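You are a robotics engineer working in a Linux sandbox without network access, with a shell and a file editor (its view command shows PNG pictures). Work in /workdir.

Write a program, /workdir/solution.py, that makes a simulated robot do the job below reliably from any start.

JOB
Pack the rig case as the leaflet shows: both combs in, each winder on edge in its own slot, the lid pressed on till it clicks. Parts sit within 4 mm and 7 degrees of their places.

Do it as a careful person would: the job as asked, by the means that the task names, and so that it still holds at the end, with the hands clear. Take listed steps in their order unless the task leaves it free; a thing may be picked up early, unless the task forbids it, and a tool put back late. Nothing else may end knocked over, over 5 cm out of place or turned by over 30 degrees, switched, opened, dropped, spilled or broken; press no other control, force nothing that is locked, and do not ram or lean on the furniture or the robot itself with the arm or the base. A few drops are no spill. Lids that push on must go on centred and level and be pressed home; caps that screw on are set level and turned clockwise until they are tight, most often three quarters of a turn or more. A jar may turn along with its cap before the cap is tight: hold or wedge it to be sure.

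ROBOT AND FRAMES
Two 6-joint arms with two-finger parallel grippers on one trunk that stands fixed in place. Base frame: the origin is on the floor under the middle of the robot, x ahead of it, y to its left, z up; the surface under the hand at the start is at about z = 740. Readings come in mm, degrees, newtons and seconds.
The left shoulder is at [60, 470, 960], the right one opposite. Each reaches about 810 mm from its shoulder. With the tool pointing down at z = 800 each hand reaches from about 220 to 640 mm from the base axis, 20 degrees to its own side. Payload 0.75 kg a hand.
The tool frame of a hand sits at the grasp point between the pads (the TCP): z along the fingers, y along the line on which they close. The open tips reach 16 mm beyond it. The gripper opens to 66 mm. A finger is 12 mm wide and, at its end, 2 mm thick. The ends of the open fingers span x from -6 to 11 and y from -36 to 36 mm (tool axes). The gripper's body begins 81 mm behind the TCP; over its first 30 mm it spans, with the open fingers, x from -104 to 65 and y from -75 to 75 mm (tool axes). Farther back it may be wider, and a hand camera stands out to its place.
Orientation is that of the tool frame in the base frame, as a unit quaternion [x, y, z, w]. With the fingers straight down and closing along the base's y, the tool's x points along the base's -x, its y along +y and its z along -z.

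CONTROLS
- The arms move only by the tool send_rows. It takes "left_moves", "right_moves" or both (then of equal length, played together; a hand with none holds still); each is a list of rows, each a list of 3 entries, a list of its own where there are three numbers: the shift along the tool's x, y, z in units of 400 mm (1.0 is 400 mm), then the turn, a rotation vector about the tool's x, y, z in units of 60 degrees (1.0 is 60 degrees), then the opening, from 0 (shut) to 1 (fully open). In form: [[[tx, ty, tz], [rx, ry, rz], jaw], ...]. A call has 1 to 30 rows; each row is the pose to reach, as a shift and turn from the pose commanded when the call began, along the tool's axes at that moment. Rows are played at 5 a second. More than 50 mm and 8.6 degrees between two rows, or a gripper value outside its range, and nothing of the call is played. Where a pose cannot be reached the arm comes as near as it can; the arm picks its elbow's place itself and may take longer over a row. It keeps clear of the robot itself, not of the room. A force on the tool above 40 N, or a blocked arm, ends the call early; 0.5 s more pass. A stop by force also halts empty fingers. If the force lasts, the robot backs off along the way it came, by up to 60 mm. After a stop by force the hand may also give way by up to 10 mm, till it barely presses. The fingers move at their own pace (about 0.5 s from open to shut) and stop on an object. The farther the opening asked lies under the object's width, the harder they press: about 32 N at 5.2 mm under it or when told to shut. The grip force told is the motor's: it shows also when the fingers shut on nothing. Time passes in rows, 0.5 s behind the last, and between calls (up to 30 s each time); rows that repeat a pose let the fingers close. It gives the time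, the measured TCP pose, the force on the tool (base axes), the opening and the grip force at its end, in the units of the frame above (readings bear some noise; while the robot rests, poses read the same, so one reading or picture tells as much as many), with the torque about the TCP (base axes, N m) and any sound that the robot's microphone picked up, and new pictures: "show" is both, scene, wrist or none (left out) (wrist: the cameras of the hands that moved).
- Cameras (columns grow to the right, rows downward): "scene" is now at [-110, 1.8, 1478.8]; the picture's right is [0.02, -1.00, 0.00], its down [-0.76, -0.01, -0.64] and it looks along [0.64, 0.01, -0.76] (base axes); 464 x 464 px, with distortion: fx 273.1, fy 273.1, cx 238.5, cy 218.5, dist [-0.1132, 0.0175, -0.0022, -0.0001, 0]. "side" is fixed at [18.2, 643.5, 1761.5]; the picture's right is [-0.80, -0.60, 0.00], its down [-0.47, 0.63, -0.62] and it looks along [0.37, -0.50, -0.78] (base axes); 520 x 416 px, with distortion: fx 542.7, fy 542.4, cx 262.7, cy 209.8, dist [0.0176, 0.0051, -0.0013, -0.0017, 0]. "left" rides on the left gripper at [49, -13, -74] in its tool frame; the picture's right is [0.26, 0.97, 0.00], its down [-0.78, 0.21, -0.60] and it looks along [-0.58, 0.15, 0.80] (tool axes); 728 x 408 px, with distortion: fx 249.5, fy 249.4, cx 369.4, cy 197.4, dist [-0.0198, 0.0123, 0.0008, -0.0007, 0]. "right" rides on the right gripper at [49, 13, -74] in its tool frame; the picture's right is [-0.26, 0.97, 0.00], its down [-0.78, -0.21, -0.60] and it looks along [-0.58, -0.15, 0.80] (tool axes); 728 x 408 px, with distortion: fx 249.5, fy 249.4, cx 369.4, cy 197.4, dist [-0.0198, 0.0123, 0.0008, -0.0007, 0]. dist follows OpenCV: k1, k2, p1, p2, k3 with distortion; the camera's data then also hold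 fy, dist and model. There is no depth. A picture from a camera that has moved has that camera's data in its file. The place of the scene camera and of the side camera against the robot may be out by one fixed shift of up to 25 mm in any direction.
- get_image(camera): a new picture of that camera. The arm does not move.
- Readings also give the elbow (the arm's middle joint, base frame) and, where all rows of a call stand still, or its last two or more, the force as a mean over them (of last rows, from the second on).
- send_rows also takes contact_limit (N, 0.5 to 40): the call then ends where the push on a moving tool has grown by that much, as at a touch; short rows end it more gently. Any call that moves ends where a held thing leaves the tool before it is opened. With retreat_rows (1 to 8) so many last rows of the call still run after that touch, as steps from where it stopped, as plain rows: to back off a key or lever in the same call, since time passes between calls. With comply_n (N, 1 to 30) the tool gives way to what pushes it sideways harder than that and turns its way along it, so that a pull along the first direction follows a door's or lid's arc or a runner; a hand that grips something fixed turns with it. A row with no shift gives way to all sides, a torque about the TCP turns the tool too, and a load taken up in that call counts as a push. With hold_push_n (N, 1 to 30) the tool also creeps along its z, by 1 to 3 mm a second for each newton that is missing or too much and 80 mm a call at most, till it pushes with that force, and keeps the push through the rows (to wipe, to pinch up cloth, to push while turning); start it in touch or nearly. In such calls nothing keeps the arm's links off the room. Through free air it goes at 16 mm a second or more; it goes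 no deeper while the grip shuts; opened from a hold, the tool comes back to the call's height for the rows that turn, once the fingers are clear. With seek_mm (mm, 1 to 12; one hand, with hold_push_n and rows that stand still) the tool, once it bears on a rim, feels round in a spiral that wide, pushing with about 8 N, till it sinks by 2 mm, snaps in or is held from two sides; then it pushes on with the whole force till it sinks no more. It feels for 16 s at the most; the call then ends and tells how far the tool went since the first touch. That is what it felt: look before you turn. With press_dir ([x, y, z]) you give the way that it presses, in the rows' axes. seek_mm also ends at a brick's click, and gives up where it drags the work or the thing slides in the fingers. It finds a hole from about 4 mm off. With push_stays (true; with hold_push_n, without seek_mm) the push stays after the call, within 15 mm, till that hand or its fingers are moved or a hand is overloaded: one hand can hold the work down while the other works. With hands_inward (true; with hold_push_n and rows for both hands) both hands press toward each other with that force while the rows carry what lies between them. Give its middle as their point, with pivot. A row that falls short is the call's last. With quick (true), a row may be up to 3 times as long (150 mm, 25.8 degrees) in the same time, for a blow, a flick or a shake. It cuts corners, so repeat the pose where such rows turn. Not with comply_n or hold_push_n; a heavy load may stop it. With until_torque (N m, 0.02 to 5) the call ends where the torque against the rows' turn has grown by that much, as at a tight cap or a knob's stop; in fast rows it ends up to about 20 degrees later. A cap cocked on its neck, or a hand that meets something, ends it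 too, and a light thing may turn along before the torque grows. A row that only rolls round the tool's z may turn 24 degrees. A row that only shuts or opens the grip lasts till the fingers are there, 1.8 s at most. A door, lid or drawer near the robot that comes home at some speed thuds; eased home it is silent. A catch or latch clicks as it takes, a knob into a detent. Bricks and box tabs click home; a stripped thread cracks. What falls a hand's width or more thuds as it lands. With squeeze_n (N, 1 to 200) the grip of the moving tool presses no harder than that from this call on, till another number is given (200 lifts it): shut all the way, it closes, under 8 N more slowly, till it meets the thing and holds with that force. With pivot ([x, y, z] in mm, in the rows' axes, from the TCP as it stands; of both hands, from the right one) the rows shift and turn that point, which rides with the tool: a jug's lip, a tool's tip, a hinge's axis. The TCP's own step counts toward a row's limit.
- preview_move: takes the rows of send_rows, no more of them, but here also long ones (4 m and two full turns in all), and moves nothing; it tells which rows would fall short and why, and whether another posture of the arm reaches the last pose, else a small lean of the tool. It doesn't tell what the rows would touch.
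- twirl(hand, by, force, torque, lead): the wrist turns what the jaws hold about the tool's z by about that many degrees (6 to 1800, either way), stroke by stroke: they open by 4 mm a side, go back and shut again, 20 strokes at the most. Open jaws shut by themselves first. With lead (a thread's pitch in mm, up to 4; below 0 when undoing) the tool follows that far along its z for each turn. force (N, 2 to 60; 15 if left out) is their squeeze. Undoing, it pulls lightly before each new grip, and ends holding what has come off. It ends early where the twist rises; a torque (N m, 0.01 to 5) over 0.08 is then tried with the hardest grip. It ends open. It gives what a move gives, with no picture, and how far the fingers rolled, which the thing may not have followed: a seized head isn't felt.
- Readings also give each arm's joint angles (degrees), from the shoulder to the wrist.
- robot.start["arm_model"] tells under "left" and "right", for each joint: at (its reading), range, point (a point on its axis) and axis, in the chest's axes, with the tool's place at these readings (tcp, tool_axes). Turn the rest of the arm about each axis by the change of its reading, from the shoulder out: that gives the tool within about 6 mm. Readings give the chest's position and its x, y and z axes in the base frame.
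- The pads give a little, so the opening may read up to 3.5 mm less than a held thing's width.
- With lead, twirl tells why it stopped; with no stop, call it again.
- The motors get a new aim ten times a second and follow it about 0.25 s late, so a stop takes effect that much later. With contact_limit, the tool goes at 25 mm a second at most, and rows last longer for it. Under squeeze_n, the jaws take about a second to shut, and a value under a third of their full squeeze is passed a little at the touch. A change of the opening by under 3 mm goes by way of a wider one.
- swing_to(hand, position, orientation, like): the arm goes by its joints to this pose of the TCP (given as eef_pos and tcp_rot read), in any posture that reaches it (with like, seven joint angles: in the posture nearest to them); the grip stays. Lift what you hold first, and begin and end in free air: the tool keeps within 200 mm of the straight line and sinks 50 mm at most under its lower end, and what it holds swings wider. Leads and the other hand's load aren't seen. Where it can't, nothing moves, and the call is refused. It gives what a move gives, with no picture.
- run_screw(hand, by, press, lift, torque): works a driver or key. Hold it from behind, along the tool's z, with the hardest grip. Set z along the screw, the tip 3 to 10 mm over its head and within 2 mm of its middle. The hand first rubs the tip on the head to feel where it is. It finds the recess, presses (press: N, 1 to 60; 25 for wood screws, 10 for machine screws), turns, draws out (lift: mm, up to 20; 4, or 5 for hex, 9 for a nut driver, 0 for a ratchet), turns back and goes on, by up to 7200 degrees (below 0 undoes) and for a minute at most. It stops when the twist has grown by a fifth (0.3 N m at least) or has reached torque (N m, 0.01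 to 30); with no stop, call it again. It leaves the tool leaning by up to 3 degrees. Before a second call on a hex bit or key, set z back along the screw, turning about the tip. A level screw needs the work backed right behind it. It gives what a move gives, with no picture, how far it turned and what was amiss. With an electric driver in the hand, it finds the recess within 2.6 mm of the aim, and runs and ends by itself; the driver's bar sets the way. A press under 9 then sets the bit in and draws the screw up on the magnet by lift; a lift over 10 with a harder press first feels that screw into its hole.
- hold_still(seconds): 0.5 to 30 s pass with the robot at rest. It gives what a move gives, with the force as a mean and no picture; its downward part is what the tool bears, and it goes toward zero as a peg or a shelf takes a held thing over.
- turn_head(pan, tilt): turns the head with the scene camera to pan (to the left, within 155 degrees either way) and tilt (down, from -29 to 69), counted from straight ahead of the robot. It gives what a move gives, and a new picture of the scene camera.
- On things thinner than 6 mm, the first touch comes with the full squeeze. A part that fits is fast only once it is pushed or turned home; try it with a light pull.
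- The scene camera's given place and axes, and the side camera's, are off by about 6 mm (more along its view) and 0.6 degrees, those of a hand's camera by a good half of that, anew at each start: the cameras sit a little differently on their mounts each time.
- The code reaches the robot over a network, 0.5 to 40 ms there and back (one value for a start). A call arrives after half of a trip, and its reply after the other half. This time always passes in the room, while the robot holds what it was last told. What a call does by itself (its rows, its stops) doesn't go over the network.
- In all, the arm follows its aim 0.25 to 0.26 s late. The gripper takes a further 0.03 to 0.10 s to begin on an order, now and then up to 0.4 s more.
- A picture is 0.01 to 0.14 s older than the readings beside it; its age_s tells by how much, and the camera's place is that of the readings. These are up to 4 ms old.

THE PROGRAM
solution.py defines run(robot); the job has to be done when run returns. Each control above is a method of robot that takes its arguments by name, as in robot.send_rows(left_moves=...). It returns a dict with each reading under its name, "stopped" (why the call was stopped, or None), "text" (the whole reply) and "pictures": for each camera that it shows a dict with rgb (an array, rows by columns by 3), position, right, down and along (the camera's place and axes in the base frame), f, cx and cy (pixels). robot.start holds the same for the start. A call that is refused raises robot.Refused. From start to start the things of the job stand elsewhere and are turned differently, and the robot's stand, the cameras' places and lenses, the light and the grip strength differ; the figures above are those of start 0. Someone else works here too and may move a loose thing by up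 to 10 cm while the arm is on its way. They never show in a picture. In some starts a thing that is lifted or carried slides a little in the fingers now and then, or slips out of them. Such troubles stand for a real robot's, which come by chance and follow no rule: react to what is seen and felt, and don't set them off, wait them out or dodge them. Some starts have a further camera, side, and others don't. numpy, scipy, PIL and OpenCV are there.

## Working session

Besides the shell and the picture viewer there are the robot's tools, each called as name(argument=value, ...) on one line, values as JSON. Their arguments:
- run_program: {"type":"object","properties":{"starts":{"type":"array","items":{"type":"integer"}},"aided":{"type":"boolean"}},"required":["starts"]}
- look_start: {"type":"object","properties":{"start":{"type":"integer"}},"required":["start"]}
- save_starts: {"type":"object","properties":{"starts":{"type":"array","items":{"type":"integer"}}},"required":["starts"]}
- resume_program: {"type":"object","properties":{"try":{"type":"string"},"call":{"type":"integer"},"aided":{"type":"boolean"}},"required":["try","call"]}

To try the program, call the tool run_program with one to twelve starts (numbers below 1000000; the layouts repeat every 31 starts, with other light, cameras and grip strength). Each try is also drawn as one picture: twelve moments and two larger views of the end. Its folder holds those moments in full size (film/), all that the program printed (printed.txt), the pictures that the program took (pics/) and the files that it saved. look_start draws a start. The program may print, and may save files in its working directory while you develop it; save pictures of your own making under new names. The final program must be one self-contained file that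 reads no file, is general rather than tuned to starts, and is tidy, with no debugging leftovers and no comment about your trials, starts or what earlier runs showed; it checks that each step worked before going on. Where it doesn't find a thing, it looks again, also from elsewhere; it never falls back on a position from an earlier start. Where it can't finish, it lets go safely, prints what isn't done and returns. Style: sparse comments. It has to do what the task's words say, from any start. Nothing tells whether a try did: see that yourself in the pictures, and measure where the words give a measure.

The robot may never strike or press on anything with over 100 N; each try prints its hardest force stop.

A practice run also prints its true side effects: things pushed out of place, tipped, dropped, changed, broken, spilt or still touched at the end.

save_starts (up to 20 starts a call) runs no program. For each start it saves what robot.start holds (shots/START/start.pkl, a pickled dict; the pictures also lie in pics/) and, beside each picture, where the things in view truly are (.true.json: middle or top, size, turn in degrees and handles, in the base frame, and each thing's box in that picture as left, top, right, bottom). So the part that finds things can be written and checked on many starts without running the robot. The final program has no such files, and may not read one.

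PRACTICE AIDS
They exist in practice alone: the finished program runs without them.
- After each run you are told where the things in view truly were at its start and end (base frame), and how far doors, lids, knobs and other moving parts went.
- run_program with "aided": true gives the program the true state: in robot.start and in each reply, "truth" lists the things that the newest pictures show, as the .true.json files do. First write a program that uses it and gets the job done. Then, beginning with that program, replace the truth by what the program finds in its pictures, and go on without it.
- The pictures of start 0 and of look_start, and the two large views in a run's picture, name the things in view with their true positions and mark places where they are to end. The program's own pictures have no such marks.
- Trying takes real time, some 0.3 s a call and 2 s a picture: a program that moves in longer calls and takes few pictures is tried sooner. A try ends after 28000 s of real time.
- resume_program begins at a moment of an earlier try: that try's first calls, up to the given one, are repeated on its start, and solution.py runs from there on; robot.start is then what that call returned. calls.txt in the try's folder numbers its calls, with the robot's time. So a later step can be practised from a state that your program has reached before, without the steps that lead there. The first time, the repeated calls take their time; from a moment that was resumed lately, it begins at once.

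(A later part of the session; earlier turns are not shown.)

run_program(starts=[31000,31001,31002,31003,31004,31005,31006,31007,31008,31009,31029,31030])

```text
start 31000: the program ran to its end; ended at 857 s after 565 calls; force stops 0; side effects: none; picture: runs/035_start31000/film.png
truly, at the start (base frame, mm): slotted comb middle [388.0, 126.0, 760.0], turned -19.0 degrees; long red winder middle [524.0, 307.0, 767.0], turned -90.0 degrees; long yellow winder middle [570.0, 307.0, 767.0], turned -90.0 degrees; long blue winder middle [409.0, 284.0, 767.0], turned -81.0 degrees; long orange winder middle [347.0, 313.0, 745.0], turned 99.0 degrees; long green winder middle [478.0, 307.0, 767.0], turned -90.0 degrees; slotted comb middle [414.0, -71.0, 760.0], turned 0.0 degrees; short blue winder middle [678.0, 351.0, 767.0], turned 39.0 degrees; short green winder middle [662.0, 265.0, 767.0], turned -107.0 degrees; short orange winder middle [512.0, 185.0, 767.0], turned -90.0 degrees; short red winder middle [357.0, 2.0, 755.0], turned 92.0 degrees; short yellow winder middle [558.0, 185.0, 767.0], turned -90.0 degrees; case lid middle [539.0, -291.0, 777.0], turned -169.0 degrees; case kit board middle [532.0, -5.0, 750.0], turned -90.0 degrees; rig case middle [557.0, -5.0, 764.0], turned -90.0 degrees; red boot sock middle [577.0, 481.0, 743.0], its own corners (two of the hem, then the upper outer ends) [[758.0, 437.0, 746.0], [583.0, 565.0, 741.0], [383.0, 466.0, 742.0], [420.0, 400.0, 746.0]], the middle of its top edge [605.0, 469.0, 742.0], 100% lying open
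truly, at the end (base frame, mm): slotted comb middle [557.0, 41.0, 764.0], turned -90.0 degrees; long red winder middle [506.0, 42.0, 774.0], turned -90.0 degrees; long yellow winder middle [532.0, 40.0, 774.0], turned -90.0 degrees; long blue winder middle [557.0, 41.0, 774.0], turned 90.0 degrees; long orange winder middle [583.0, 41.0, 774.0], turned 90.0 degrees; long green winder middle [609.0, 40.0, 774.0], turned -89.0 degrees; slotted comb middle [557.0, -73.0, 764.0], turned -90.0 degrees; short blue winder middle [506.0, -72.0, 774.0], turned -90.0 degrees; short green winder middle [532.0, -74.0, 774.0], turned -90.0 degrees; short orange winder middle [557.0, -73.0, 774.0], turned -90.0 degrees; short red winder middle [584.0, -73.0, 774.0], turned 90.0 degrees; short yellow winder middle [609.0, -74.0, 774.0], turned -90.0 degrees; case lid middle [557.0, -5.0, 796.0], turned -90.0 degrees; red boot sock middle [577.0, 481.0, 743.0], its own corners (two of the hem, then the upper outer ends) [[758.0, 437.0, 746.0], [583.0, 565.0, 741.0], [383.0, 466.0, 742.0], [420.0, 400.0, 746.0]], the middle of its top edge [605.0, 469.0, 742.0], 100% lying open; red boot sock middle [577.0, 544.0, 745.0], its own corners (two of the hem, then the upper outer ends) [[758.0, 500.0, 748.0], [584.0, 628.0, 743.0], [384.0, 528.0, 743.0], [420.0, 465.0, 752.0]], the middle of its top edge [605.0, 533.0, 746.0], 100% lying open
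The case is packed and its lid has clicked.

start 31001: the program ran to its end; ended at 676 s after 463 calls; force stops 0; side effects: none; picture: runs/035_start31001/film.png
truly, at the start (base frame, mm): slotted comb middle [328.0, 117.0, 760.0], turned -168.0 degrees; long red winder middle [474.0, 257.0, 767.0], turned -90.0 degrees; long yellow winder middle [520.0, 257.0, 767.0], turned -90.0 degrees; long blue winder middle [382.0, 257.0, 767.0], turned -90.0 degrees; long orange winder middle [566.0, 257.0, 767.0], turned -90.0 degrees; long green winder middle [428.0, 257.0, 767.0], turned -90.0 degrees; slotted comb middle [327.0, -114.0, 760.0], turned -178.0 degrees; short blue winder middle [627.0, 249.0, 767.0], turned -83.0 degrees; short green winder middle [617.0, 104.0, 767.0], turned 12.0 degrees; short orange winder middle [384.0, 123.0, 767.0], turned -84.0 degrees; short red winder middle [416.0, 135.0, 767.0], turned -90.0 degrees; short yellow winder middle [508.0, 135.0, 767.0], turned -90.0 degrees; case lid middle [564.0, -345.0, 777.0], turned -79.0 degrees; case kit board middle [482.0, -55.0, 750.0], turned -90.0 degrees; rig case middle [507.0, -55.0, 764.0], turned -90.0 degrees
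truly, at the end (base frame, mm): slotted comb middle [508.0, -9.0, 764.0], turned 90.0 degrees; long red winder middle [456.0, -9.0, 774.0], turned -90.0 degrees; long yellow winder middle [482.0, -10.0, 774.0], turned -89.0 degrees; long blue winder middle [508.0, -10.0, 774.0], turned -90.0 degrees; long orange winder middle [534.0, -9.0, 774.0], turned -90.0 degrees; long green winder middle [561.0, -10.0, 774.0], turned -90.0 degrees; slotted comb middle [507.0, -123.0, 764.0], turned 90.0 degrees; short blue winder middle [455.0, -123.0, 774.0], turned -90.0 degrees; short green winder middle [481.0, -123.0, 774.0], turned -90.0 degrees; short orange winder middle [507.0, -123.0, 774.0], turned -89.0 degrees; short red winder middle [533.0, -124.0, 774.0], turned -90.0 degrees; short yellow winder middle [559.0, -123.0, 774.0], turned -90.0 degrees; case lid middle [508.0, -54.0, 795.0], turned -90.0 degrees; red boot sock middle [527.0, 494.0, 745.0], its own corners (two of the hem, then the upper outer ends) [[708.0, 450.0, 748.0], [534.0, 578.0, 743.0], [334.0, 478.0, 743.0], [370.0, 415.0, 752.0]], the middle of its top edge [555.0, 483.0, 746.0], 100% lying open; red boot sock middle [527.0, 431.0, 743.0], its own corners (two of the hem, then the upper outer ends) [[708.0, 387.0, 746.0], [533.0, 515.0, 741.0], [333.0, 416.0, 742.0], [370.0, 350.0, 746.0]], the middle of its top edge [555.0, 419.0, 742.0], 100% lying open
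lid: not where it was
The case is packed and its lid has clicked.

start 31002: the program ran to its end; ended at 860 s after 540 calls; force stops 0; side effects: none; picture: runs/035_start31002/film.png
truly, at the start (base frame, mm): slotted comb middle [311.0, -110.0, 755.0], turned -178.0 degrees; long red winder middle [474.0, 157.0, 767.0], turned -90.0 degrees; long yellow winder middle [520.0, 157.0, 767.0], turned -90.0 degrees; long blue winder middle [344.0, 156.0, 767.0], turned 121.0 degrees; long orange winder middle [652.0, 57.0, 755.0], turned -90.0 degrees; long green winder middle [428.0, 157.0, 767.0], turned -90.0 degrees; slotted comb middle [630.0, -126.0, 760.0], turned 6.0 degrees; short blue winder middle [670.0, 196.0, 751.0], turned -116.0 degrees; short green winder middle [600.0, 35.0, 767.0], turned -90.0 degrees; short orange winder middle [375.0, -170.0, 767.0], turned 103.0 degrees; short red winder middle [375.0, 57.0, 767.0], turned 17.0 degrees; short yellow winder middle [508.0, 35.0, 767.0], turned -90.0 degrees; case lid middle [480.0, -444.0, 777.0], turned -21.0 degrees; case kit board middle [482.0, -155.0, 750.0], turned -90.0 degrees; rig case middle [507.0, -155.0, 764.0], turned -90.0 degrees; red boot sock middle [527.0, 331.0, 743.0], its own corners (two of the hem, then the upper outer ends) [[708.0, 287.0, 746.0], [533.0, 415.0, 741.0], [333.0, 316.0, 742.0], [370.0, 250.0, 746.0]], the middle of its top edge [555.0, 319.0, 742.0], 100% lying open
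truly, at the end (base frame, mm): slotted comb middle [507.0, -109.0, 764.0], turned -90.0 degrees; long red winder middle [455.0, -109.0, 774.0], turned -90.0 degrees; long yellow winder middle [481.0, -109.0, 774.0], turned -89.0 degrees; long blue winder middle [507.0, -108.0, 774.0], turned 89.0 degrees; long orange winder middle [533.0, -108.0, 774.0], turned -90.0 degrees; long green winder middle [559.0, -107.0, 774.0], turned -89.0 degrees; slotted comb middle [507.0, -224.0, 764.0], turned -90.0 degrees; short blue winder middle [455.0, -224.0, 774.0], turned -90.0 degrees; short green winder middle [481.0, -223.0, 774.0], turned -90.0 degrees; short orange winder middle [507.0, -225.0, 774.0], turned -90.0 degrees; short red winder middle [533.0, -223.0, 774.0], turned -90.0 degrees; short yellow winder middle [559.0, -223.0, 774.0], turned -90.0 degrees; case lid middle [507.0, -155.0, 796.0], turned -90.0 degrees; red boot sock middle [527.0, 394.0, 745.0], its own corners (two of the hem, then the upper outer ends) [[708.0, 350.0, 748.0], [534.0, 478.0, 743.0], [334.0, 378.0, 743.0], [370.0, 315.0, 752.0]], the middle of its top edge [555.0, 383.0, 746.0], 100% lying open; red boot sock middle [527.0, 331.0, 743.0], its own corners (two of the hem, then the upper outer ends) [[708.0, 287.0, 746.0], [533.0, 415.0, 741.0], [333.0, 316.0, 742.0], [370.0, 250.0, 746.0]], the middle of its top edge [555.0, 319.0, 742.0], 100% lying open
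short blue winder: the fingers missed it
lid: not where it was
The case is packed and its lid has clicked.

start 31003: the program ran to its end; ended at 769 s after 496 calls; force stops 0; side effects: none; picture: runs/035_start31003/film.png
truly, at the start (base frame, mm): slotted comb middle [334.0, 163.0, 760.0], turned 15.0 degrees; long red winder middle [474.0, 357.0, 767.0], turned -90.0 degrees; long yellow winder middle [520.0, 357.0, 767.0], turned -90.0 degrees; long blue winder middle [342.0, 369.0, 767.0], turned 33.0 degrees; long orange winder middle [653.0, 355.0, 765.0], turned -159.0 degrees; long green winder middle [428.0, 357.0, 767.0], turned -90.0 degrees; slotted comb middle [364.0, -21.0, 760.0], turned 0.0 degrees; short blue winder middle [325.0, 279.0, 767.0], turned 160.0 degrees; short green winder middle [667.0, 105.0, 745.0], turned -97.0 degrees; short orange winder middle [462.0, 235.0, 767.0], turned -90.0 degrees; short red winder middle [391.0, 148.0, 767.0], turned -91.0 degrees; short yellow winder middle [300.0, 8.0, 745.0], turned -100.0 degrees; case lid middle [439.0, -249.0, 777.0], turned -36.0 degrees; case kit board middle [482.0, 45.0, 750.0], turned -90.0 degrees; rig case middle [507.0, 45.0, 764.0], turned -90.0 degrees
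truly, at the end (base frame, mm): slotted comb middle [508.0, 90.0, 764.0], turned -90.0 degrees; long red winder middle [456.0, 92.0, 774.0], turned -90.0 degrees; long yellow winder middle [482.0, 89.0, 774.0], turned 90.0 degrees; long blue winder middle [508.0, 91.0, 774.0], turned 90.0 degrees; long orange winder middle [534.0, 88.0, 774.0], turned 90.0 degrees; long green winder middle [560.0, 89.0, 774.0], turned -90.0 degrees; slotted comb middle [507.0, -24.0, 764.0], turned -90.0 degrees; short blue winder middle [456.0, -24.0, 774.0], turned -90.0 degrees; short green winder middle [482.0, -24.0, 774.0], turned 90.0 degrees; short orange winder middle [507.0, -24.0, 774.0], turned -90.0 degrees; short red winder middle [533.0, -24.0, 774.0], turned -90.0 degrees; short yellow winder middle [559.0, -24.0, 774.0], turned -90.0 degrees; case lid middle [508.0, 45.0, 795.0], turned -90.0 degrees; red boot sock middle [527.0, 531.0, 743.0], its own corners (two of the hem, then the upper outer ends) [[708.0, 487.0, 746.0], [533.0, 615.0, 741.0], [333.0, 516.0, 742.0], [370.0, 450.0, 746.0]], the middle of its top edge [555.0, 519.0, 742.0], 100% lying open; red boot sock middle [527.0, 594.0, 745.0], its own corners (two of the hem, then the upper outer ends) [[708.0, 550.0, 748.0], [534.0, 678.0, 743.0], [334.0, 578.0, 743.0], [370.0, 515.0, 752.0]], the middle of its top edge [555.0, 583.0, 746.0], 100% lying open
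lid: slipped out of the fingers
The case is packed and its lid has clicked.

start 31004: the program ran to its end; ended at 1353 s after 670 calls; force stops 0; side effects: none; picture: runs/035_start31004/film.png
truly, at the start (base frame, mm): slotted comb middle [414.0, 101.0, 760.0], turned 0.0 degrees; long red winder middle [524.0, 307.0, 767.0], turned -90.0 degrees; long yellow winder middle [570.0, 307.0, 767.0], turned -90.0 degrees; long blue winder middle [432.0, 307.0, 767.0], turned -90.0 degrees; long orange winder middle [719.0, 286.0, 763.0], turned -162.0 degrees; long green winder middle [384.0, 305.0, 767.0], turned -113.0 degrees; slotted comb middle [414.0, -71.0, 760.0], turned 0.0 degrees; short blue winder middle [687.0, 108.0, 767.0], turned -85.0 degrees; short green winder middle [344.0, 87.0, 745.0], turned 110.0 degrees; short orange winder middle [512.0, 185.0, 767.0], turned -90.0 degrees; short red winder middle [344.0, -140.0, 745.0], turned -70.0 degrees; short yellow winder middle [558.0, 185.0, 767.0], turned -90.0 degrees; case lid middle [502.0, -327.0, 777.0], turned -161.0 degrees; case kit board middle [532.0, -5.0, 750.0], turned -90.0 degrees; rig case middle [557.0, -5.0, 764.0], turned -90.0 degrees
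truly, at the end (base frame, mm): slotted comb middle [558.0, 39.0, 764.0], turned 90.0 degrees; long red winder middle [506.0, 39.0, 774.0], turned 90.0 degrees; long yellow winder middle [532.0, 20.0, 781.0], turned 89.0 degrees; long blue winder middle [558.0, 40.0, 774.0], turned -90.0 degrees; long orange winder middle [584.0, 38.0, 774.0], turned 89.0 degrees; long green winder middle [610.0, 38.0, 774.0], turned 91.0 degrees; slotted comb middle [557.0, -75.0, 764.0], turned -90.0 degrees; short blue winder middle [687.0, 108.0, 767.0], turned -85.0 degrees; short green winder middle [344.0, 87.0, 745.0], turned 110.0 degrees; short orange winder middle [512.0, 185.0, 767.0], turned -90.0 degrees; short red winder middle [344.0, -140.0, 745.0], turned -70.0 degrees; short yellow winder middle [558.0, 185.0, 767.0], turned -90.0 degrees; case lid middle [502.0, -327.0, 777.0], turned -161.0 degrees; red boot sock middle [577.0, 481.0, 743.0], its own corners (two of the hem, then the upper outer ends) [[758.0, 437.0, 746.0], [583.0, 565.0, 741.0], [383.0, 466.0, 742.0], [420.0, 400.0, 746.0]], the middle of its top edge [605.0, 469.0, 742.0], 100% lying open; red boot sock middle [577.0, 544.0, 745.0], its own corners (two of the hem, then the upper outer ends) [[758.0, 500.0, 748.0], [584.0, 628.0, 743.0], [384.0, 528.0, 743.0], [420.0, 465.0, 752.0]], the middle of its top edge [605.0, 533.0, 746.0], 100% lying open
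long yellow winder: not where it was
long yellow winder: not where it was set down
long yellow winder: not found
long yellow winder: not found
long yellow winder: not found
long yellow winder: not found
long yellow winder: not found
long yellow winder: not found
Stopped: gave up on the long yellow winder. Not in place: long yellow winder, short red winder, short orange winder, short yellow winder, short green winder, short blue winder, lid. The lid is not pressed home.

start 31005: the program ran to its end; ended at 770 s after 514 calls; force stops 0; side effects: none; picture: runs/035_start31005/film.png
truly, at the start (base frame, mm): slotted comb middle [364.0, 101.0, 760.0], turned 0.0 degrees; long red winder middle [474.0, 307.0, 767.0], turned -90.0 degrees; long yellow winder middle [520.0, 307.0, 767.0], turned -90.0 degrees; long blue winder middle [327.0, 256.0, 767.0], turned -94.0 degrees; long orange winder middle [566.0, 307.0, 767.0], turned -90.0 degrees; long green winder middle [428.0, 307.0, 767.0], turned -90.0 degrees; slotted comb middle [325.0, -143.0, 760.0], turned -9.0 degrees; short blue winder middle [618.0, 21.0, 767.0], turned -105.0 degrees; short green winder middle [600.0, 185.0, 767.0], turned -90.0 degrees; short orange winder middle [656.0, 279.0, 764.0], turned -25.0 degrees; short red winder middle [416.0, 185.0, 767.0], turned -90.0 degrees; short yellow winder middle [508.0, 185.0, 767.0], turned -90.0 degrees; case lid middle [478.0, -347.0, 777.0], turned 83.0 degrees; red boot sock middle [527.0, 481.0, 743.0], its own corners (two of the hem, then the upper outer ends) [[708.0, 437.0, 746.0], [533.0, 565.0, 741.0], [333.0, 466.0, 742.0], [370.0, 400.0, 746.0]], the middle of its top edge [555.0, 469.0, 742.0], 100%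 lying open; case kit board middle [482.0, -5.0, 750.0], turned -90.0 degrees; rig case middle [507.0, -5.0, 764.0], turned -90.0 degrees
truly, at the end (base frame, mm): slotted comb middle [508.0, 41.0, 764.0], turned -90.0 degrees; long red winder middle [456.0, 41.0, 774.0], turned -90.0 degrees; long yellow winder middle [482.0, 41.0, 774.0], turned -90.0 degrees; long blue winder middle [508.0, 41.0, 774.0], turned -89.0 degrees; long orange winder middle [534.0, 40.0, 774.0], turned -89.0 degrees; long green winder middle [560.0, 40.0, 774.0], turned -90.0 degrees; slotted comb middle [507.0, -73.0, 764.0], turned 90.0 degrees; short blue winder middle [455.0, -74.0, 774.0], turned -90.0 degrees; short green winder middle [481.0, -74.0, 774.0], turned -90.0 degrees; short orange winder middle [507.0, -72.0, 774.0], turned -90.0 degrees; short red winder middle [533.0, -74.0, 774.0], turned -90.0 degrees; short yellow winder middle [559.0, -72.0, 774.0], turned -90.0 degrees; case lid middle [508.0, -4.0, 796.0], turned 90.0 degrees; red boot sock middle [527.0, 481.0, 743.0], its own corners (two of the hem, then the upper outer ends) [[708.0, 437.0, 746.0], [533.0, 565.0, 741.0], [333.0, 466.0, 742.0], [370.0, 400.0, 746.0]], the middle of its top edge [555.0, 469.0, 742.0], 100% lying open; red boot sock middle [527.0, 544.0, 745.0], its own corners (two of the hem, then the upper outer ends) [[708.0, 500.0, 748.0], [534.0, 628.0, 743.0], [334.0, 528.0, 743.0], [370.0, 465.0, 752.0]], the middle of its top edge [555.0, 533.0, 746.0], 100% lying open
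lid: slipped out of the fingers
The case is packed and its lid has clicked.

start 31006: the program ran to its end; ended at 805 s after 525 calls; force stops 0; side effects: none; picture: runs/035_start31006/film.png
truly, at the start (base frame, mm): slotted comb middle [364.0, 39.0, 760.0], turned -149.0 degrees; long red winder middle [474.0, 207.0, 767.0], turned -90.0 degrees; long yellow winder middle [520.0, 207.0, 767.0], turned -90.0 degrees; long blue winder middle [382.0, 207.0, 767.0], turned -90.0 degrees; long orange winder middle [566.0, 207.0, 767.0], turned -90.0 degrees; long green winder middle [428.0, 207.0, 767.0], turned -90.0 degrees; slotted comb middle [352.0, -181.0, 760.0], turned 28.0 degrees; short blue winder middle [662.0, 148.0, 745.0], turned 97.0 degrees; short green winder middle [577.0, 72.0, 767.0], turned -96.0 degrees; short orange winder middle [462.0, 85.0, 767.0], turned -90.0 degrees; short red winder middle [344.0, 215.0, 767.0], turned -86.0 degrees; short yellow winder middle [678.0, 226.0, 751.0], turned -135.0 degrees; case lid middle [452.0, -395.0, 777.0], turned 0.0 degrees; rig case middle [507.0, -105.0, 764.0], turned -90.0 degrees; case kit board middle [482.0, -105.0, 750.0], turned -90.0 degrees; red boot sock middle [527.0, 381.0, 743.0], its own corners (two of the hem, then the upper outer ends) [[708.0, 338.0, 746.0], [533.0, 465.0, 741.0], [332.0, 366.0, 742.0], [370.0, 300.0, 746.0]], the middle of its top edge [555.0, 370.0, 742.0], 100% lying open
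truly, at the end (base frame, mm): slotted comb middle [507.0, -59.0, 764.0], turned 90.0 degrees; long red winder middle [456.0, -59.0, 774.0], turned -90.0 degrees; long yellow winder middle [482.0, -59.0, 774.0], turned -90.0 degrees; long blue winder middle [507.0, -60.0, 774.0], turned -90.0 degrees; long orange winder middle [534.0, -59.0, 774.0], turned -89.0 degrees; long green winder middle [559.0, -57.0, 774.0], turned -90.0 degrees; slotted comb middle [507.0, -173.0, 764.0], turned -90.0 degrees; short blue winder middle [455.0, -173.0, 774.0], turned -90.0 degrees; short green winder middle [481.0, -174.0, 774.0], turned 90.0 degrees; short orange winder middle [507.0, -173.0, 774.0], turned -90.0 degrees; short red winder middle [533.0, -172.0, 774.0], turned 90.0 degrees; short yellow winder middle [559.0, -173.0, 774.0], turned 90.0 degrees; case lid middle [507.0, -104.0, 795.0], turned -90.0 degrees; red boot sock middle [527.0, 444.0, 745.0], its own corners (two of the hem, then the upper outer ends) [[707.0, 401.0, 748.0], [533.0, 528.0, 743.0], [334.0, 428.0, 743.0], [370.0, 365.0, 752.0]], the middle of its top edge [555.0, 434.0, 746.0], 100% lying open; red boot sock middle [527.0, 381.0, 743.0], its own corners (two of the hem, then the upper outer ends) [[708.0, 338.0, 746.0], [533.0, 465.0, 741.0], [332.0, 366.0, 742.0], [370.0, 300.0, 746.0]], the middle of its top edge [555.0, 370.0, 742.0], 100% lying open
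The case is packed and its lid has clicked.

start 31007: the program ran to its end; ended at 662 s after 446 calls; force stops 0; side effects: none; picture: runs/035_start31007/film.png
truly, at the start (base frame, mm): slotted comb middle [442.0, -105.0, 760.0], turned -91.0 degrees; long red winder middle [474.0, 357.0, 767.0], turned -90.0 degrees; long yellow winder middle [520.0, 357.0, 767.0], turned -90.0 degrees; long blue winder middle [382.0, 357.0, 767.0], turned -90.0 degrees; long orange winder middle [641.0, 344.0, 767.0], turned 22.0 degrees; long green winder middle [428.0, 357.0, 767.0], turned -90.0 degrees; slotted comb middle [346.0, -2.0, 760.0], turned 34.0 degrees; short blue winder middle [621.0, 127.0, 767.0], turned 61.0 degrees; short green winder middle [636.0, 233.0, 767.0], turned 57.0 degrees; short orange winder middle [462.0, 235.0, 767.0], turned -90.0 degrees; short red winder middle [335.0, 313.0, 767.0], turned 60.0 degrees; short yellow winder middle [508.0, 235.0, 767.0], turned -90.0 degrees; case lid middle [492.0, -249.0, 777.0], turned -177.0 degrees; case kit board middle [482.0, 45.0, 750.0], turned -90.0 degrees; rig case middle [507.0, 45.0, 764.0], turned -90.0 degrees; red boot sock middle [527.0, 531.0, 743.0], its own corners (two of the hem, then the upper outer ends) [[708.0, 487.0, 746.0], [533.0, 615.0, 741.0], [333.0, 516.0, 742.0], [370.0, 450.0, 746.0]], the middle of its top edge [555.0, 519.0, 742.0], 100% lying open
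truly, at the end (base frame, mm): slotted comb middle [508.0, -24.0, 764.0], turned -90.0 degrees; long red winder middle [455.0, 92.0, 774.0], turned 89.0 degrees; long yellow winder middle [481.0, 90.0, 774.0], turned -90.0 degrees; long blue winder middle [507.0, 92.0, 774.0], turned -92.0 degrees; long orange winder middle [533.0, 91.0, 774.0], turned -90.0 degrees; long green winder middle [559.0, 91.0, 774.0], turned -90.0 degrees; slotted comb middle [507.0, 90.0, 764.0], turned -90.0 degrees; short blue winder middle [456.0, -24.0, 774.0], turned 90.0 degrees; short green winder middle [482.0, -25.0, 774.0], turned -90.0 degrees; short orange winder middle [508.0, -26.0, 774.0], turned -90.0 degrees; short red winder middle [534.0, -26.0, 774.0], turned 90.0 degrees; short yellow winder middle [560.0, -23.0, 774.0], turned -90.0 degrees; case lid middle [508.0, 45.0, 796.0], turned -90.0 degrees; red boot sock middle [527.0, 531.0, 743.0], its own corners (two of the hem, then the upper outer ends) [[708.0, 487.0, 746.0], [533.0, 615.0, 741.0], [333.0, 516.0, 742.0], [370.0, 450.0, 746.0]], the middle of its top edge [555.0, 519.0, 742.0], 100% lying open; red boot sock middle [527.0, 594.0, 745.0], its own corners (two of the hem, then the upper outer ends) [[708.0, 550.0, 748.0], [534.0, 678.0, 743.0], [334.0, 578.0, 743.0], [370.0, 515.0, 752.0]], the middle of its top edge [555.0, 583.0, 746.0], 100% lying open
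The case is packed and its lid has clicked.

start 31008: the program ran to its end; ended at 610 s after 418 calls; force stops 0; side effects: none; picture: runs/035_start31008/film.png
truly, at the start (base frame, mm): slotted comb middle [364.0, 151.0, 760.0], turned 0.0 degrees; long red winder middle [474.0, 357.0, 767.0], turned -90.0 degrees; long yellow winder middle [540.0, 377.0, 767.0], turned -86.0 degrees; long blue winder middle [382.0, 357.0, 767.0], turned -90.0 degrees; long orange winder middle [566.0, 357.0, 767.0], turned -90.0 degrees; long green winder middle [652.0, 250.0, 755.0], turned 93.0 degrees; slotted comb middle [364.0, -21.0, 760.0], turned 0.0 degrees; short blue winder middle [602.0, 345.0, 767.0], turned 103.0 degrees; short green winder middle [600.0, 235.0, 767.0], turned -90.0 degrees; short orange winder middle [307.0, 274.0, 755.0], turned -100.0 degrees; short red winder middle [416.0, 235.0, 767.0], turned -90.0 degrees; short yellow winder middle [410.0, 110.0, 767.0], turned 90.0 degrees; case lid middle [454.0, -281.0, 777.0], turned 27.0 degrees; case kit board middle [482.0, 45.0, 750.0], turned -90.0 degrees; rig case middle [507.0, 45.0, 764.0], turned -90.0 degrees
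truly, at the end (base frame, mm): slotted comb middle [508.0, 90.0, 764.0], turned 90.0 degrees; long red winder middle [456.0, 90.0, 774.0], turned -90.0 degrees; long yellow winder middle [482.0, 89.0, 774.0], turned 90.0 degrees; long blue winder middle [507.0, 90.0, 774.0], turned -90.0 degrees; long orange winder middle [534.0, 90.0, 774.0], turned -90.0 degrees; long green winder middle [559.0, 90.0, 774.0], turned 90.0 degrees; slotted comb middle [506.0, -24.0, 764.0], turned -90.0 degrees; short blue winder middle [454.0, -23.0, 774.0], turned 90.0 degrees; short green winder middle [480.0, -25.0, 774.0], turned -89.0 degrees; short orange winder middle [506.0, -24.0, 774.0], turned -90.0 degrees; short red winder middle [532.0, -23.0, 774.0], turned -90.0 degrees; short yellow winder middle [558.0, -24.0, 774.0], turned 90.0 degrees; case lid middle [507.0, 45.0, 796.0], turned -90.0 degrees; red boot sock middle [527.0, 531.0, 743.0], its own corners (two of the hem, then the upper outer ends) [[708.0, 487.0, 746.0], [533.0, 615.0, 741.0], [333.0, 516.0, 742.0], [370.0, 450.0, 746.0]], the middle of its top edge [555.0, 519.0, 742.0], 100% lying open; red boot sock middle [527.0, 594.0, 745.0], its own corners (two of the hem, then the upper outer ends) [[708.0, 550.0, 748.0], [534.0, 678.0, 743.0], [334.0, 578.0, 743.0], [370.0, 515.0, 752.0]], the middle of its top edge [555.0, 583.0, 746.0], 100% lying open
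The case is packed and its lid has clicked.

start 31009: the program ran to its end; ended at 836 s after 542 calls; force stops 0; side effects: none; picture: runs/035_start31009/film.png
truly, at the start (base frame, mm): slotted comb middle [629.0, -66.0, 760.0], turned -9.0 degrees; long red winder middle [474.0, 257.0, 767.0], turned -90.0 degrees; long yellow winder middle [404.0, 0.0, 767.0], turned -85.0 degrees; long blue winder middle [382.0, 257.0, 767.0], turned -90.0 degrees; long orange winder middle [564.0, 311.0, 767.0], turned -7.0 degrees; long green winder middle [428.0, 257.0, 767.0], turned -90.0 degrees; slotted comb middle [300.0, -165.0, 748.0], turned -179.0 degrees; short blue winder middle [298.0, 95.0, 745.0], turned -95.0 degrees; short green winder middle [618.0, 235.0, 767.0], turned 140.0 degrees; short orange winder middle [462.0, 135.0, 767.0], turned -90.0 degrees; short red winder middle [295.0, 252.0, 745.0], turned 72.0 degrees; short yellow winder middle [508.0, 135.0, 767.0], turned -90.0 degrees; case lid middle [495.0, -361.0, 777.0], turned 163.0 degrees; case kit board middle [482.0, -55.0, 750.0], turned -90.0 degrees; rig case middle [507.0, -55.0, 764.0], turned -90.0 degrees
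truly, at the end (base frame, mm): slotted comb middle [507.0, -9.0, 764.0], turned -90.0 degrees; long red winder middle [456.0, -8.0, 774.0], turned -90.0 degrees; long yellow winder middle [481.0, -9.0, 774.0], turned -89.0 degrees; long blue winder middle [508.0, -9.0, 774.0], turned -90.0 degrees; long orange winder middle [533.0, -10.0, 774.0], turned -90.0 degrees; long green winder middle [560.0, -9.0, 774.0], turned -90.0 degrees; slotted comb middle [507.0, -123.0, 764.0], turned -90.0 degrees; short blue winder middle [455.0, -123.0, 774.0], turned -90.0 degrees; short green winder middle [481.0, -124.0, 774.0], turned -90.0 degrees; short orange winder middle [507.0, -123.0, 774.0], turned -90.0 degrees; short red winder middle [533.0, -123.0, 774.0], turned -90.0 degrees; short yellow winder middle [559.0, -123.0, 774.0], turned -90.0 degrees; case lid middle [508.0, -55.0, 796.0], turned 90.0 degrees; red boot sock middle [527.0, 494.0, 745.0], its own corners (two of the hem, then the upper outer ends) [[708.0, 450.0, 748.0], [534.0, 578.0, 743.0], [334.0, 478.0, 743.0], [370.0, 415.0, 752.0]], the middle of its top edge [555.0, 483.0, 746.0], 100% lying open; red boot sock middle [527.0, 431.0, 743.0], its own corners (two of the hem, then the upper outer ends) [[708.0, 387.0, 746.0], [533.0, 515.0, 741.0], [333.0, 416.0, 742.0], [370.0, 350.0, 746.0]], the middle of its top edge [555.0, 419.0, 742.0], 100% lying open
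The case is packed and its lid has clicked.

start 31029: the program ran to its end; ended at 830 s after 546 calls; force stops 0; side effects: none; picture: runs/035_start31029/film.png
truly, at the start (base frame, mm): slotted comb middle [394.0, 71.0, 760.0], turned -141.0 degrees; long red winder middle [524.0, 307.0, 767.0], turned -90.0 degrees; long yellow winder middle [570.0, 307.0, 767.0], turned -90.0 degrees; long blue winder middle [597.0, 329.0, 767.0], turned -91.0 degrees; long orange winder middle [714.0, 337.0, 764.0], turned -162.0 degrees; long green winder middle [478.0, 307.0, 767.0], turned -90.0 degrees; slotted comb middle [400.0, -81.0, 760.0], turned -24.0 degrees; short blue winder middle [604.0, 185.0, 767.0], turned -90.0 degrees; short green winder middle [688.0, 236.0, 767.0], turned 82.0 degrees; short orange winder middle [512.0, 185.0, 767.0], turned -90.0 degrees; short red winder middle [376.0, 213.0, 767.0], turned -2.0 degrees; short yellow winder middle [659.0, 62.0, 767.0], turned -98.0 degrees; case lid middle [503.0, -319.0, 777.0], turned 115.0 degrees; case kit board middle [532.0, -5.0, 750.0], turned -90.0 degrees; rig case middle [557.0, -5.0, 764.0], turned -90.0 degrees
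truly, at the end (base frame, mm): slotted comb middle [558.0, 41.0, 764.0], turned -90.0 degrees; long red winder middle [506.0, 42.0, 774.0], turned -89.0 degrees; long yellow winder middle [532.0, 42.0, 774.0], turned -90.0 degrees; long blue winder middle [558.0, 42.0, 774.0], turned -90.0 degrees; long orange winder middle [584.0, 41.0, 774.0], turned 90.0 degrees; long green winder middle [610.0, 41.0, 774.0], turned -90.0 degrees; slotted comb middle [558.0, -73.0, 764.0], turned -90.0 degrees; short blue winder middle [506.0, -73.0, 774.0], turned -90.0 degrees; short green winder middle [532.0, -72.0, 774.0], turned 90.0 degrees; short orange winder middle [559.0, -72.0, 774.0], turned -90.0 degrees; short red winder middle [584.0, -73.0, 774.0], turned 90.0 degrees; short yellow winder middle [610.0, -73.0, 774.0], turned -91.0 degrees; case lid middle [558.0, -4.0, 796.0], turned -90.0 degrees; red boot sock middle [577.0, 481.0, 743.0], its own corners (two of the hem, then the upper outer ends) [[758.0, 438.0, 746.0], [583.0, 565.0, 741.0], [382.0, 466.0, 742.0], [420.0, 400.0, 746.0]], the middle of its top edge [605.0, 470.0, 742.0], 100% lying open; red boot sock middle [577.0, 544.0, 745.0], its own corners (two of the hem, then the upper outer ends) [[757.0, 501.0, 748.0], [583.0, 628.0, 743.0], [384.0, 528.0, 743.0], [420.0, 465.0, 752.0]], the middle of its top edge [605.0, 534.0, 746.0], 100% lying open
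The case is packed and its lid has clicked.

start 31030: the program ran to its end; ended at 804 s after 557 calls; force stops 0; side effects: none; picture: runs/035_start31030/film.png
truly, at the start (base frame, mm): slotted comb middle [414.0, 101.0, 760.0], turned 0.0 degrees; long red winder middle [524.0, 307.0, 767.0], turned -90.0 degrees; long yellow winder middle [613.0, 249.0, 767.0], turned 178.0 degrees; long blue winder middle [357.0, 352.0, 755.0], turned 92.0 degrees; long orange winder middle [699.0, 306.0, 766.0], turned -26.0 degrees; long green winder middle [478.0, 307.0, 767.0], turned -90.0 degrees; slotted comb middle [404.0, -89.0, 760.0], turned 26.0 degrees; short blue winder middle [417.0, 232.0, 767.0], turned -32.0 degrees; short green winder middle [681.0, 85.0, 767.0], turned 82.0 degrees; short orange winder middle [512.0, 185.0, 767.0], turned -90.0 degrees; short red winder middle [629.0, 173.0, 767.0], turned 91.0 degrees; short yellow winder middle [705.0, 217.0, 755.0], turned 87.0 degrees; case lid middle [491.0, -330.0, 777.0], turned -107.0 degrees; case kit board middle [532.0, -5.0, 750.0], turned -90.0 degrees; rig case middle [557.0, -5.0, 764.0], turned -90.0 degrees
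truly, at the end (base frame, mm): slotted comb middle [558.0, 40.0, 764.0], turned 90.0 degrees; long red winder middle [507.0, 41.0, 774.0], turned -90.0 degrees; long yellow winder middle [532.0, 40.0, 774.0], turned 90.0 degrees; long blue winder middle [558.0, 40.0, 774.0], turned 90.0 degrees; long orange winder middle [585.0, 40.0, 774.0], turned -90.0 degrees; long green winder middle [610.0, 39.0, 774.0], turned -91.0 degrees; slotted comb middle [557.0, -73.0, 764.0], turned -90.0 degrees; short blue winder middle [506.0, -73.0, 774.0], turned 90.0 degrees; short green winder middle [531.0, -72.0, 774.0], turned 90.0 degrees; short orange winder middle [557.0, -74.0, 774.0], turned -90.0 degrees; short red winder middle [583.0, -72.0, 774.0], turned 90.0 degrees; short yellow winder middle [609.0, -73.0, 774.0], turned 90.0 degrees; case lid middle [558.0, -5.0, 795.0], turned -90.0 degrees; red boot sock middle [577.0, 481.0, 743.0], its own corners (two of the hem, then the upper outer ends) [[758.0, 437.0, 746.0], [583.0, 565.0, 741.0], [383.0, 466.0, 742.0], [420.0, 400.0, 746.0]], the middle of its top edge [605.0, 469.0, 742.0], 100% lying open; red boot sock middle [577.0, 544.0, 745.0], its own corners (two of the hem, then the upper outer ends) [[758.0, 500.0, 748.0], [584.0, 628.0, 743.0], [384.0, 528.0, 743.0], [420.0, 465.0, 752.0]], the middle of its top edge [605.0, 533.0, 746.0], 100% lying open
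The case is packed and its lid has clicked.
```

View /workdir/runs/035_start31004/film.png

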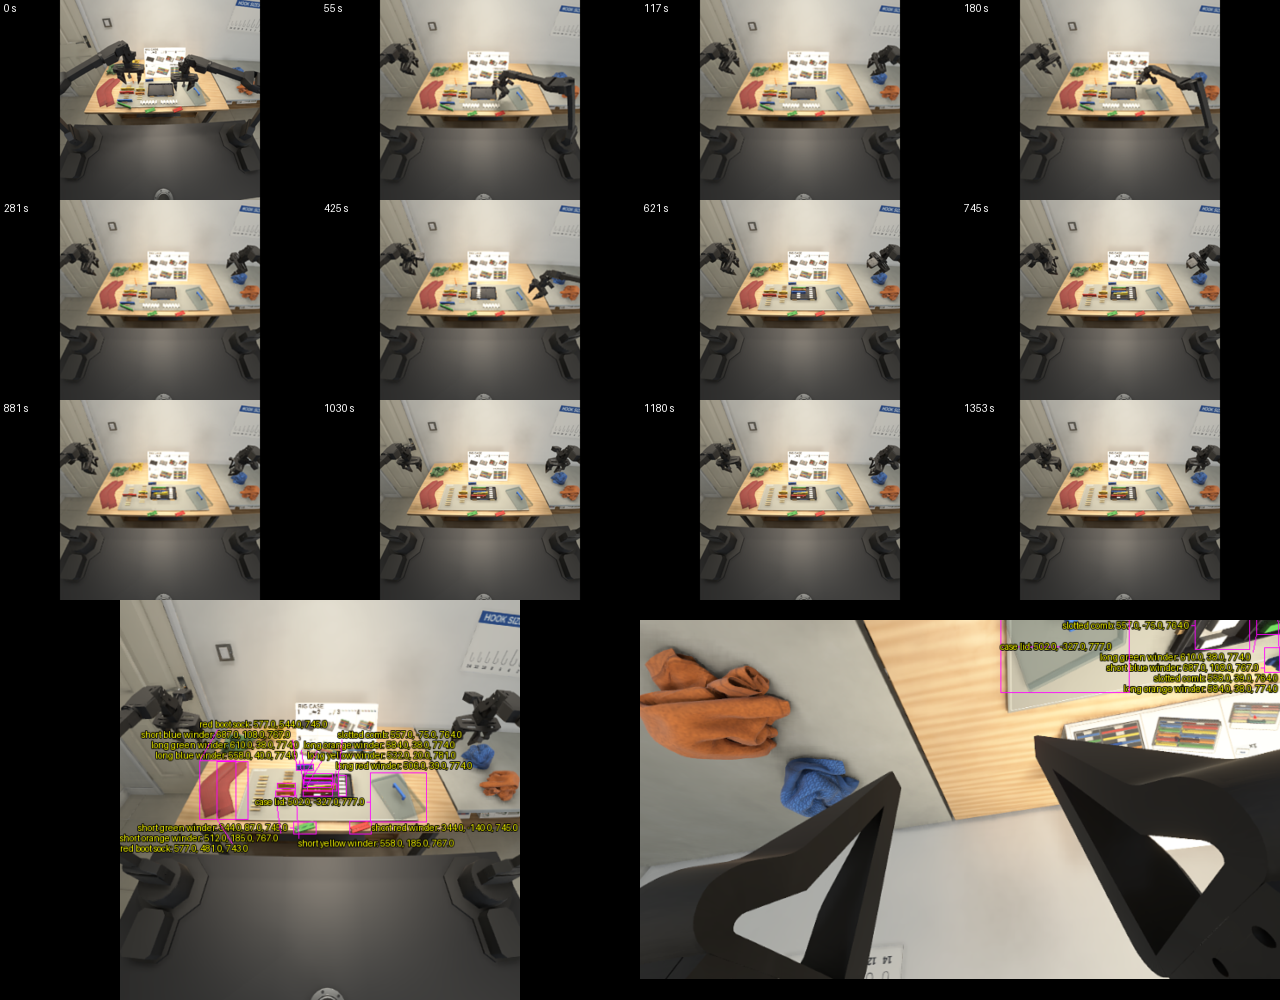

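```bash
cd /workdir && ls runs/035_start31004 && ls runs/035_start31004/pics | wc -l && wc -l src/*.py
```

```text
calls.txt
film
film.png
pics
printed.txt
solution.py
488
  169 src/a_geom.py
  365 src/b_vision.py
   52 src/c_fingers.py
  177 src/d_kit.py
  192 src/e_arm.py
  237 src/f_cell.py
  283 src/g_find.py
  179 src/h_plan.py
  214 src/i_pack.py
  106 src/j_run.py
 1974 total
```

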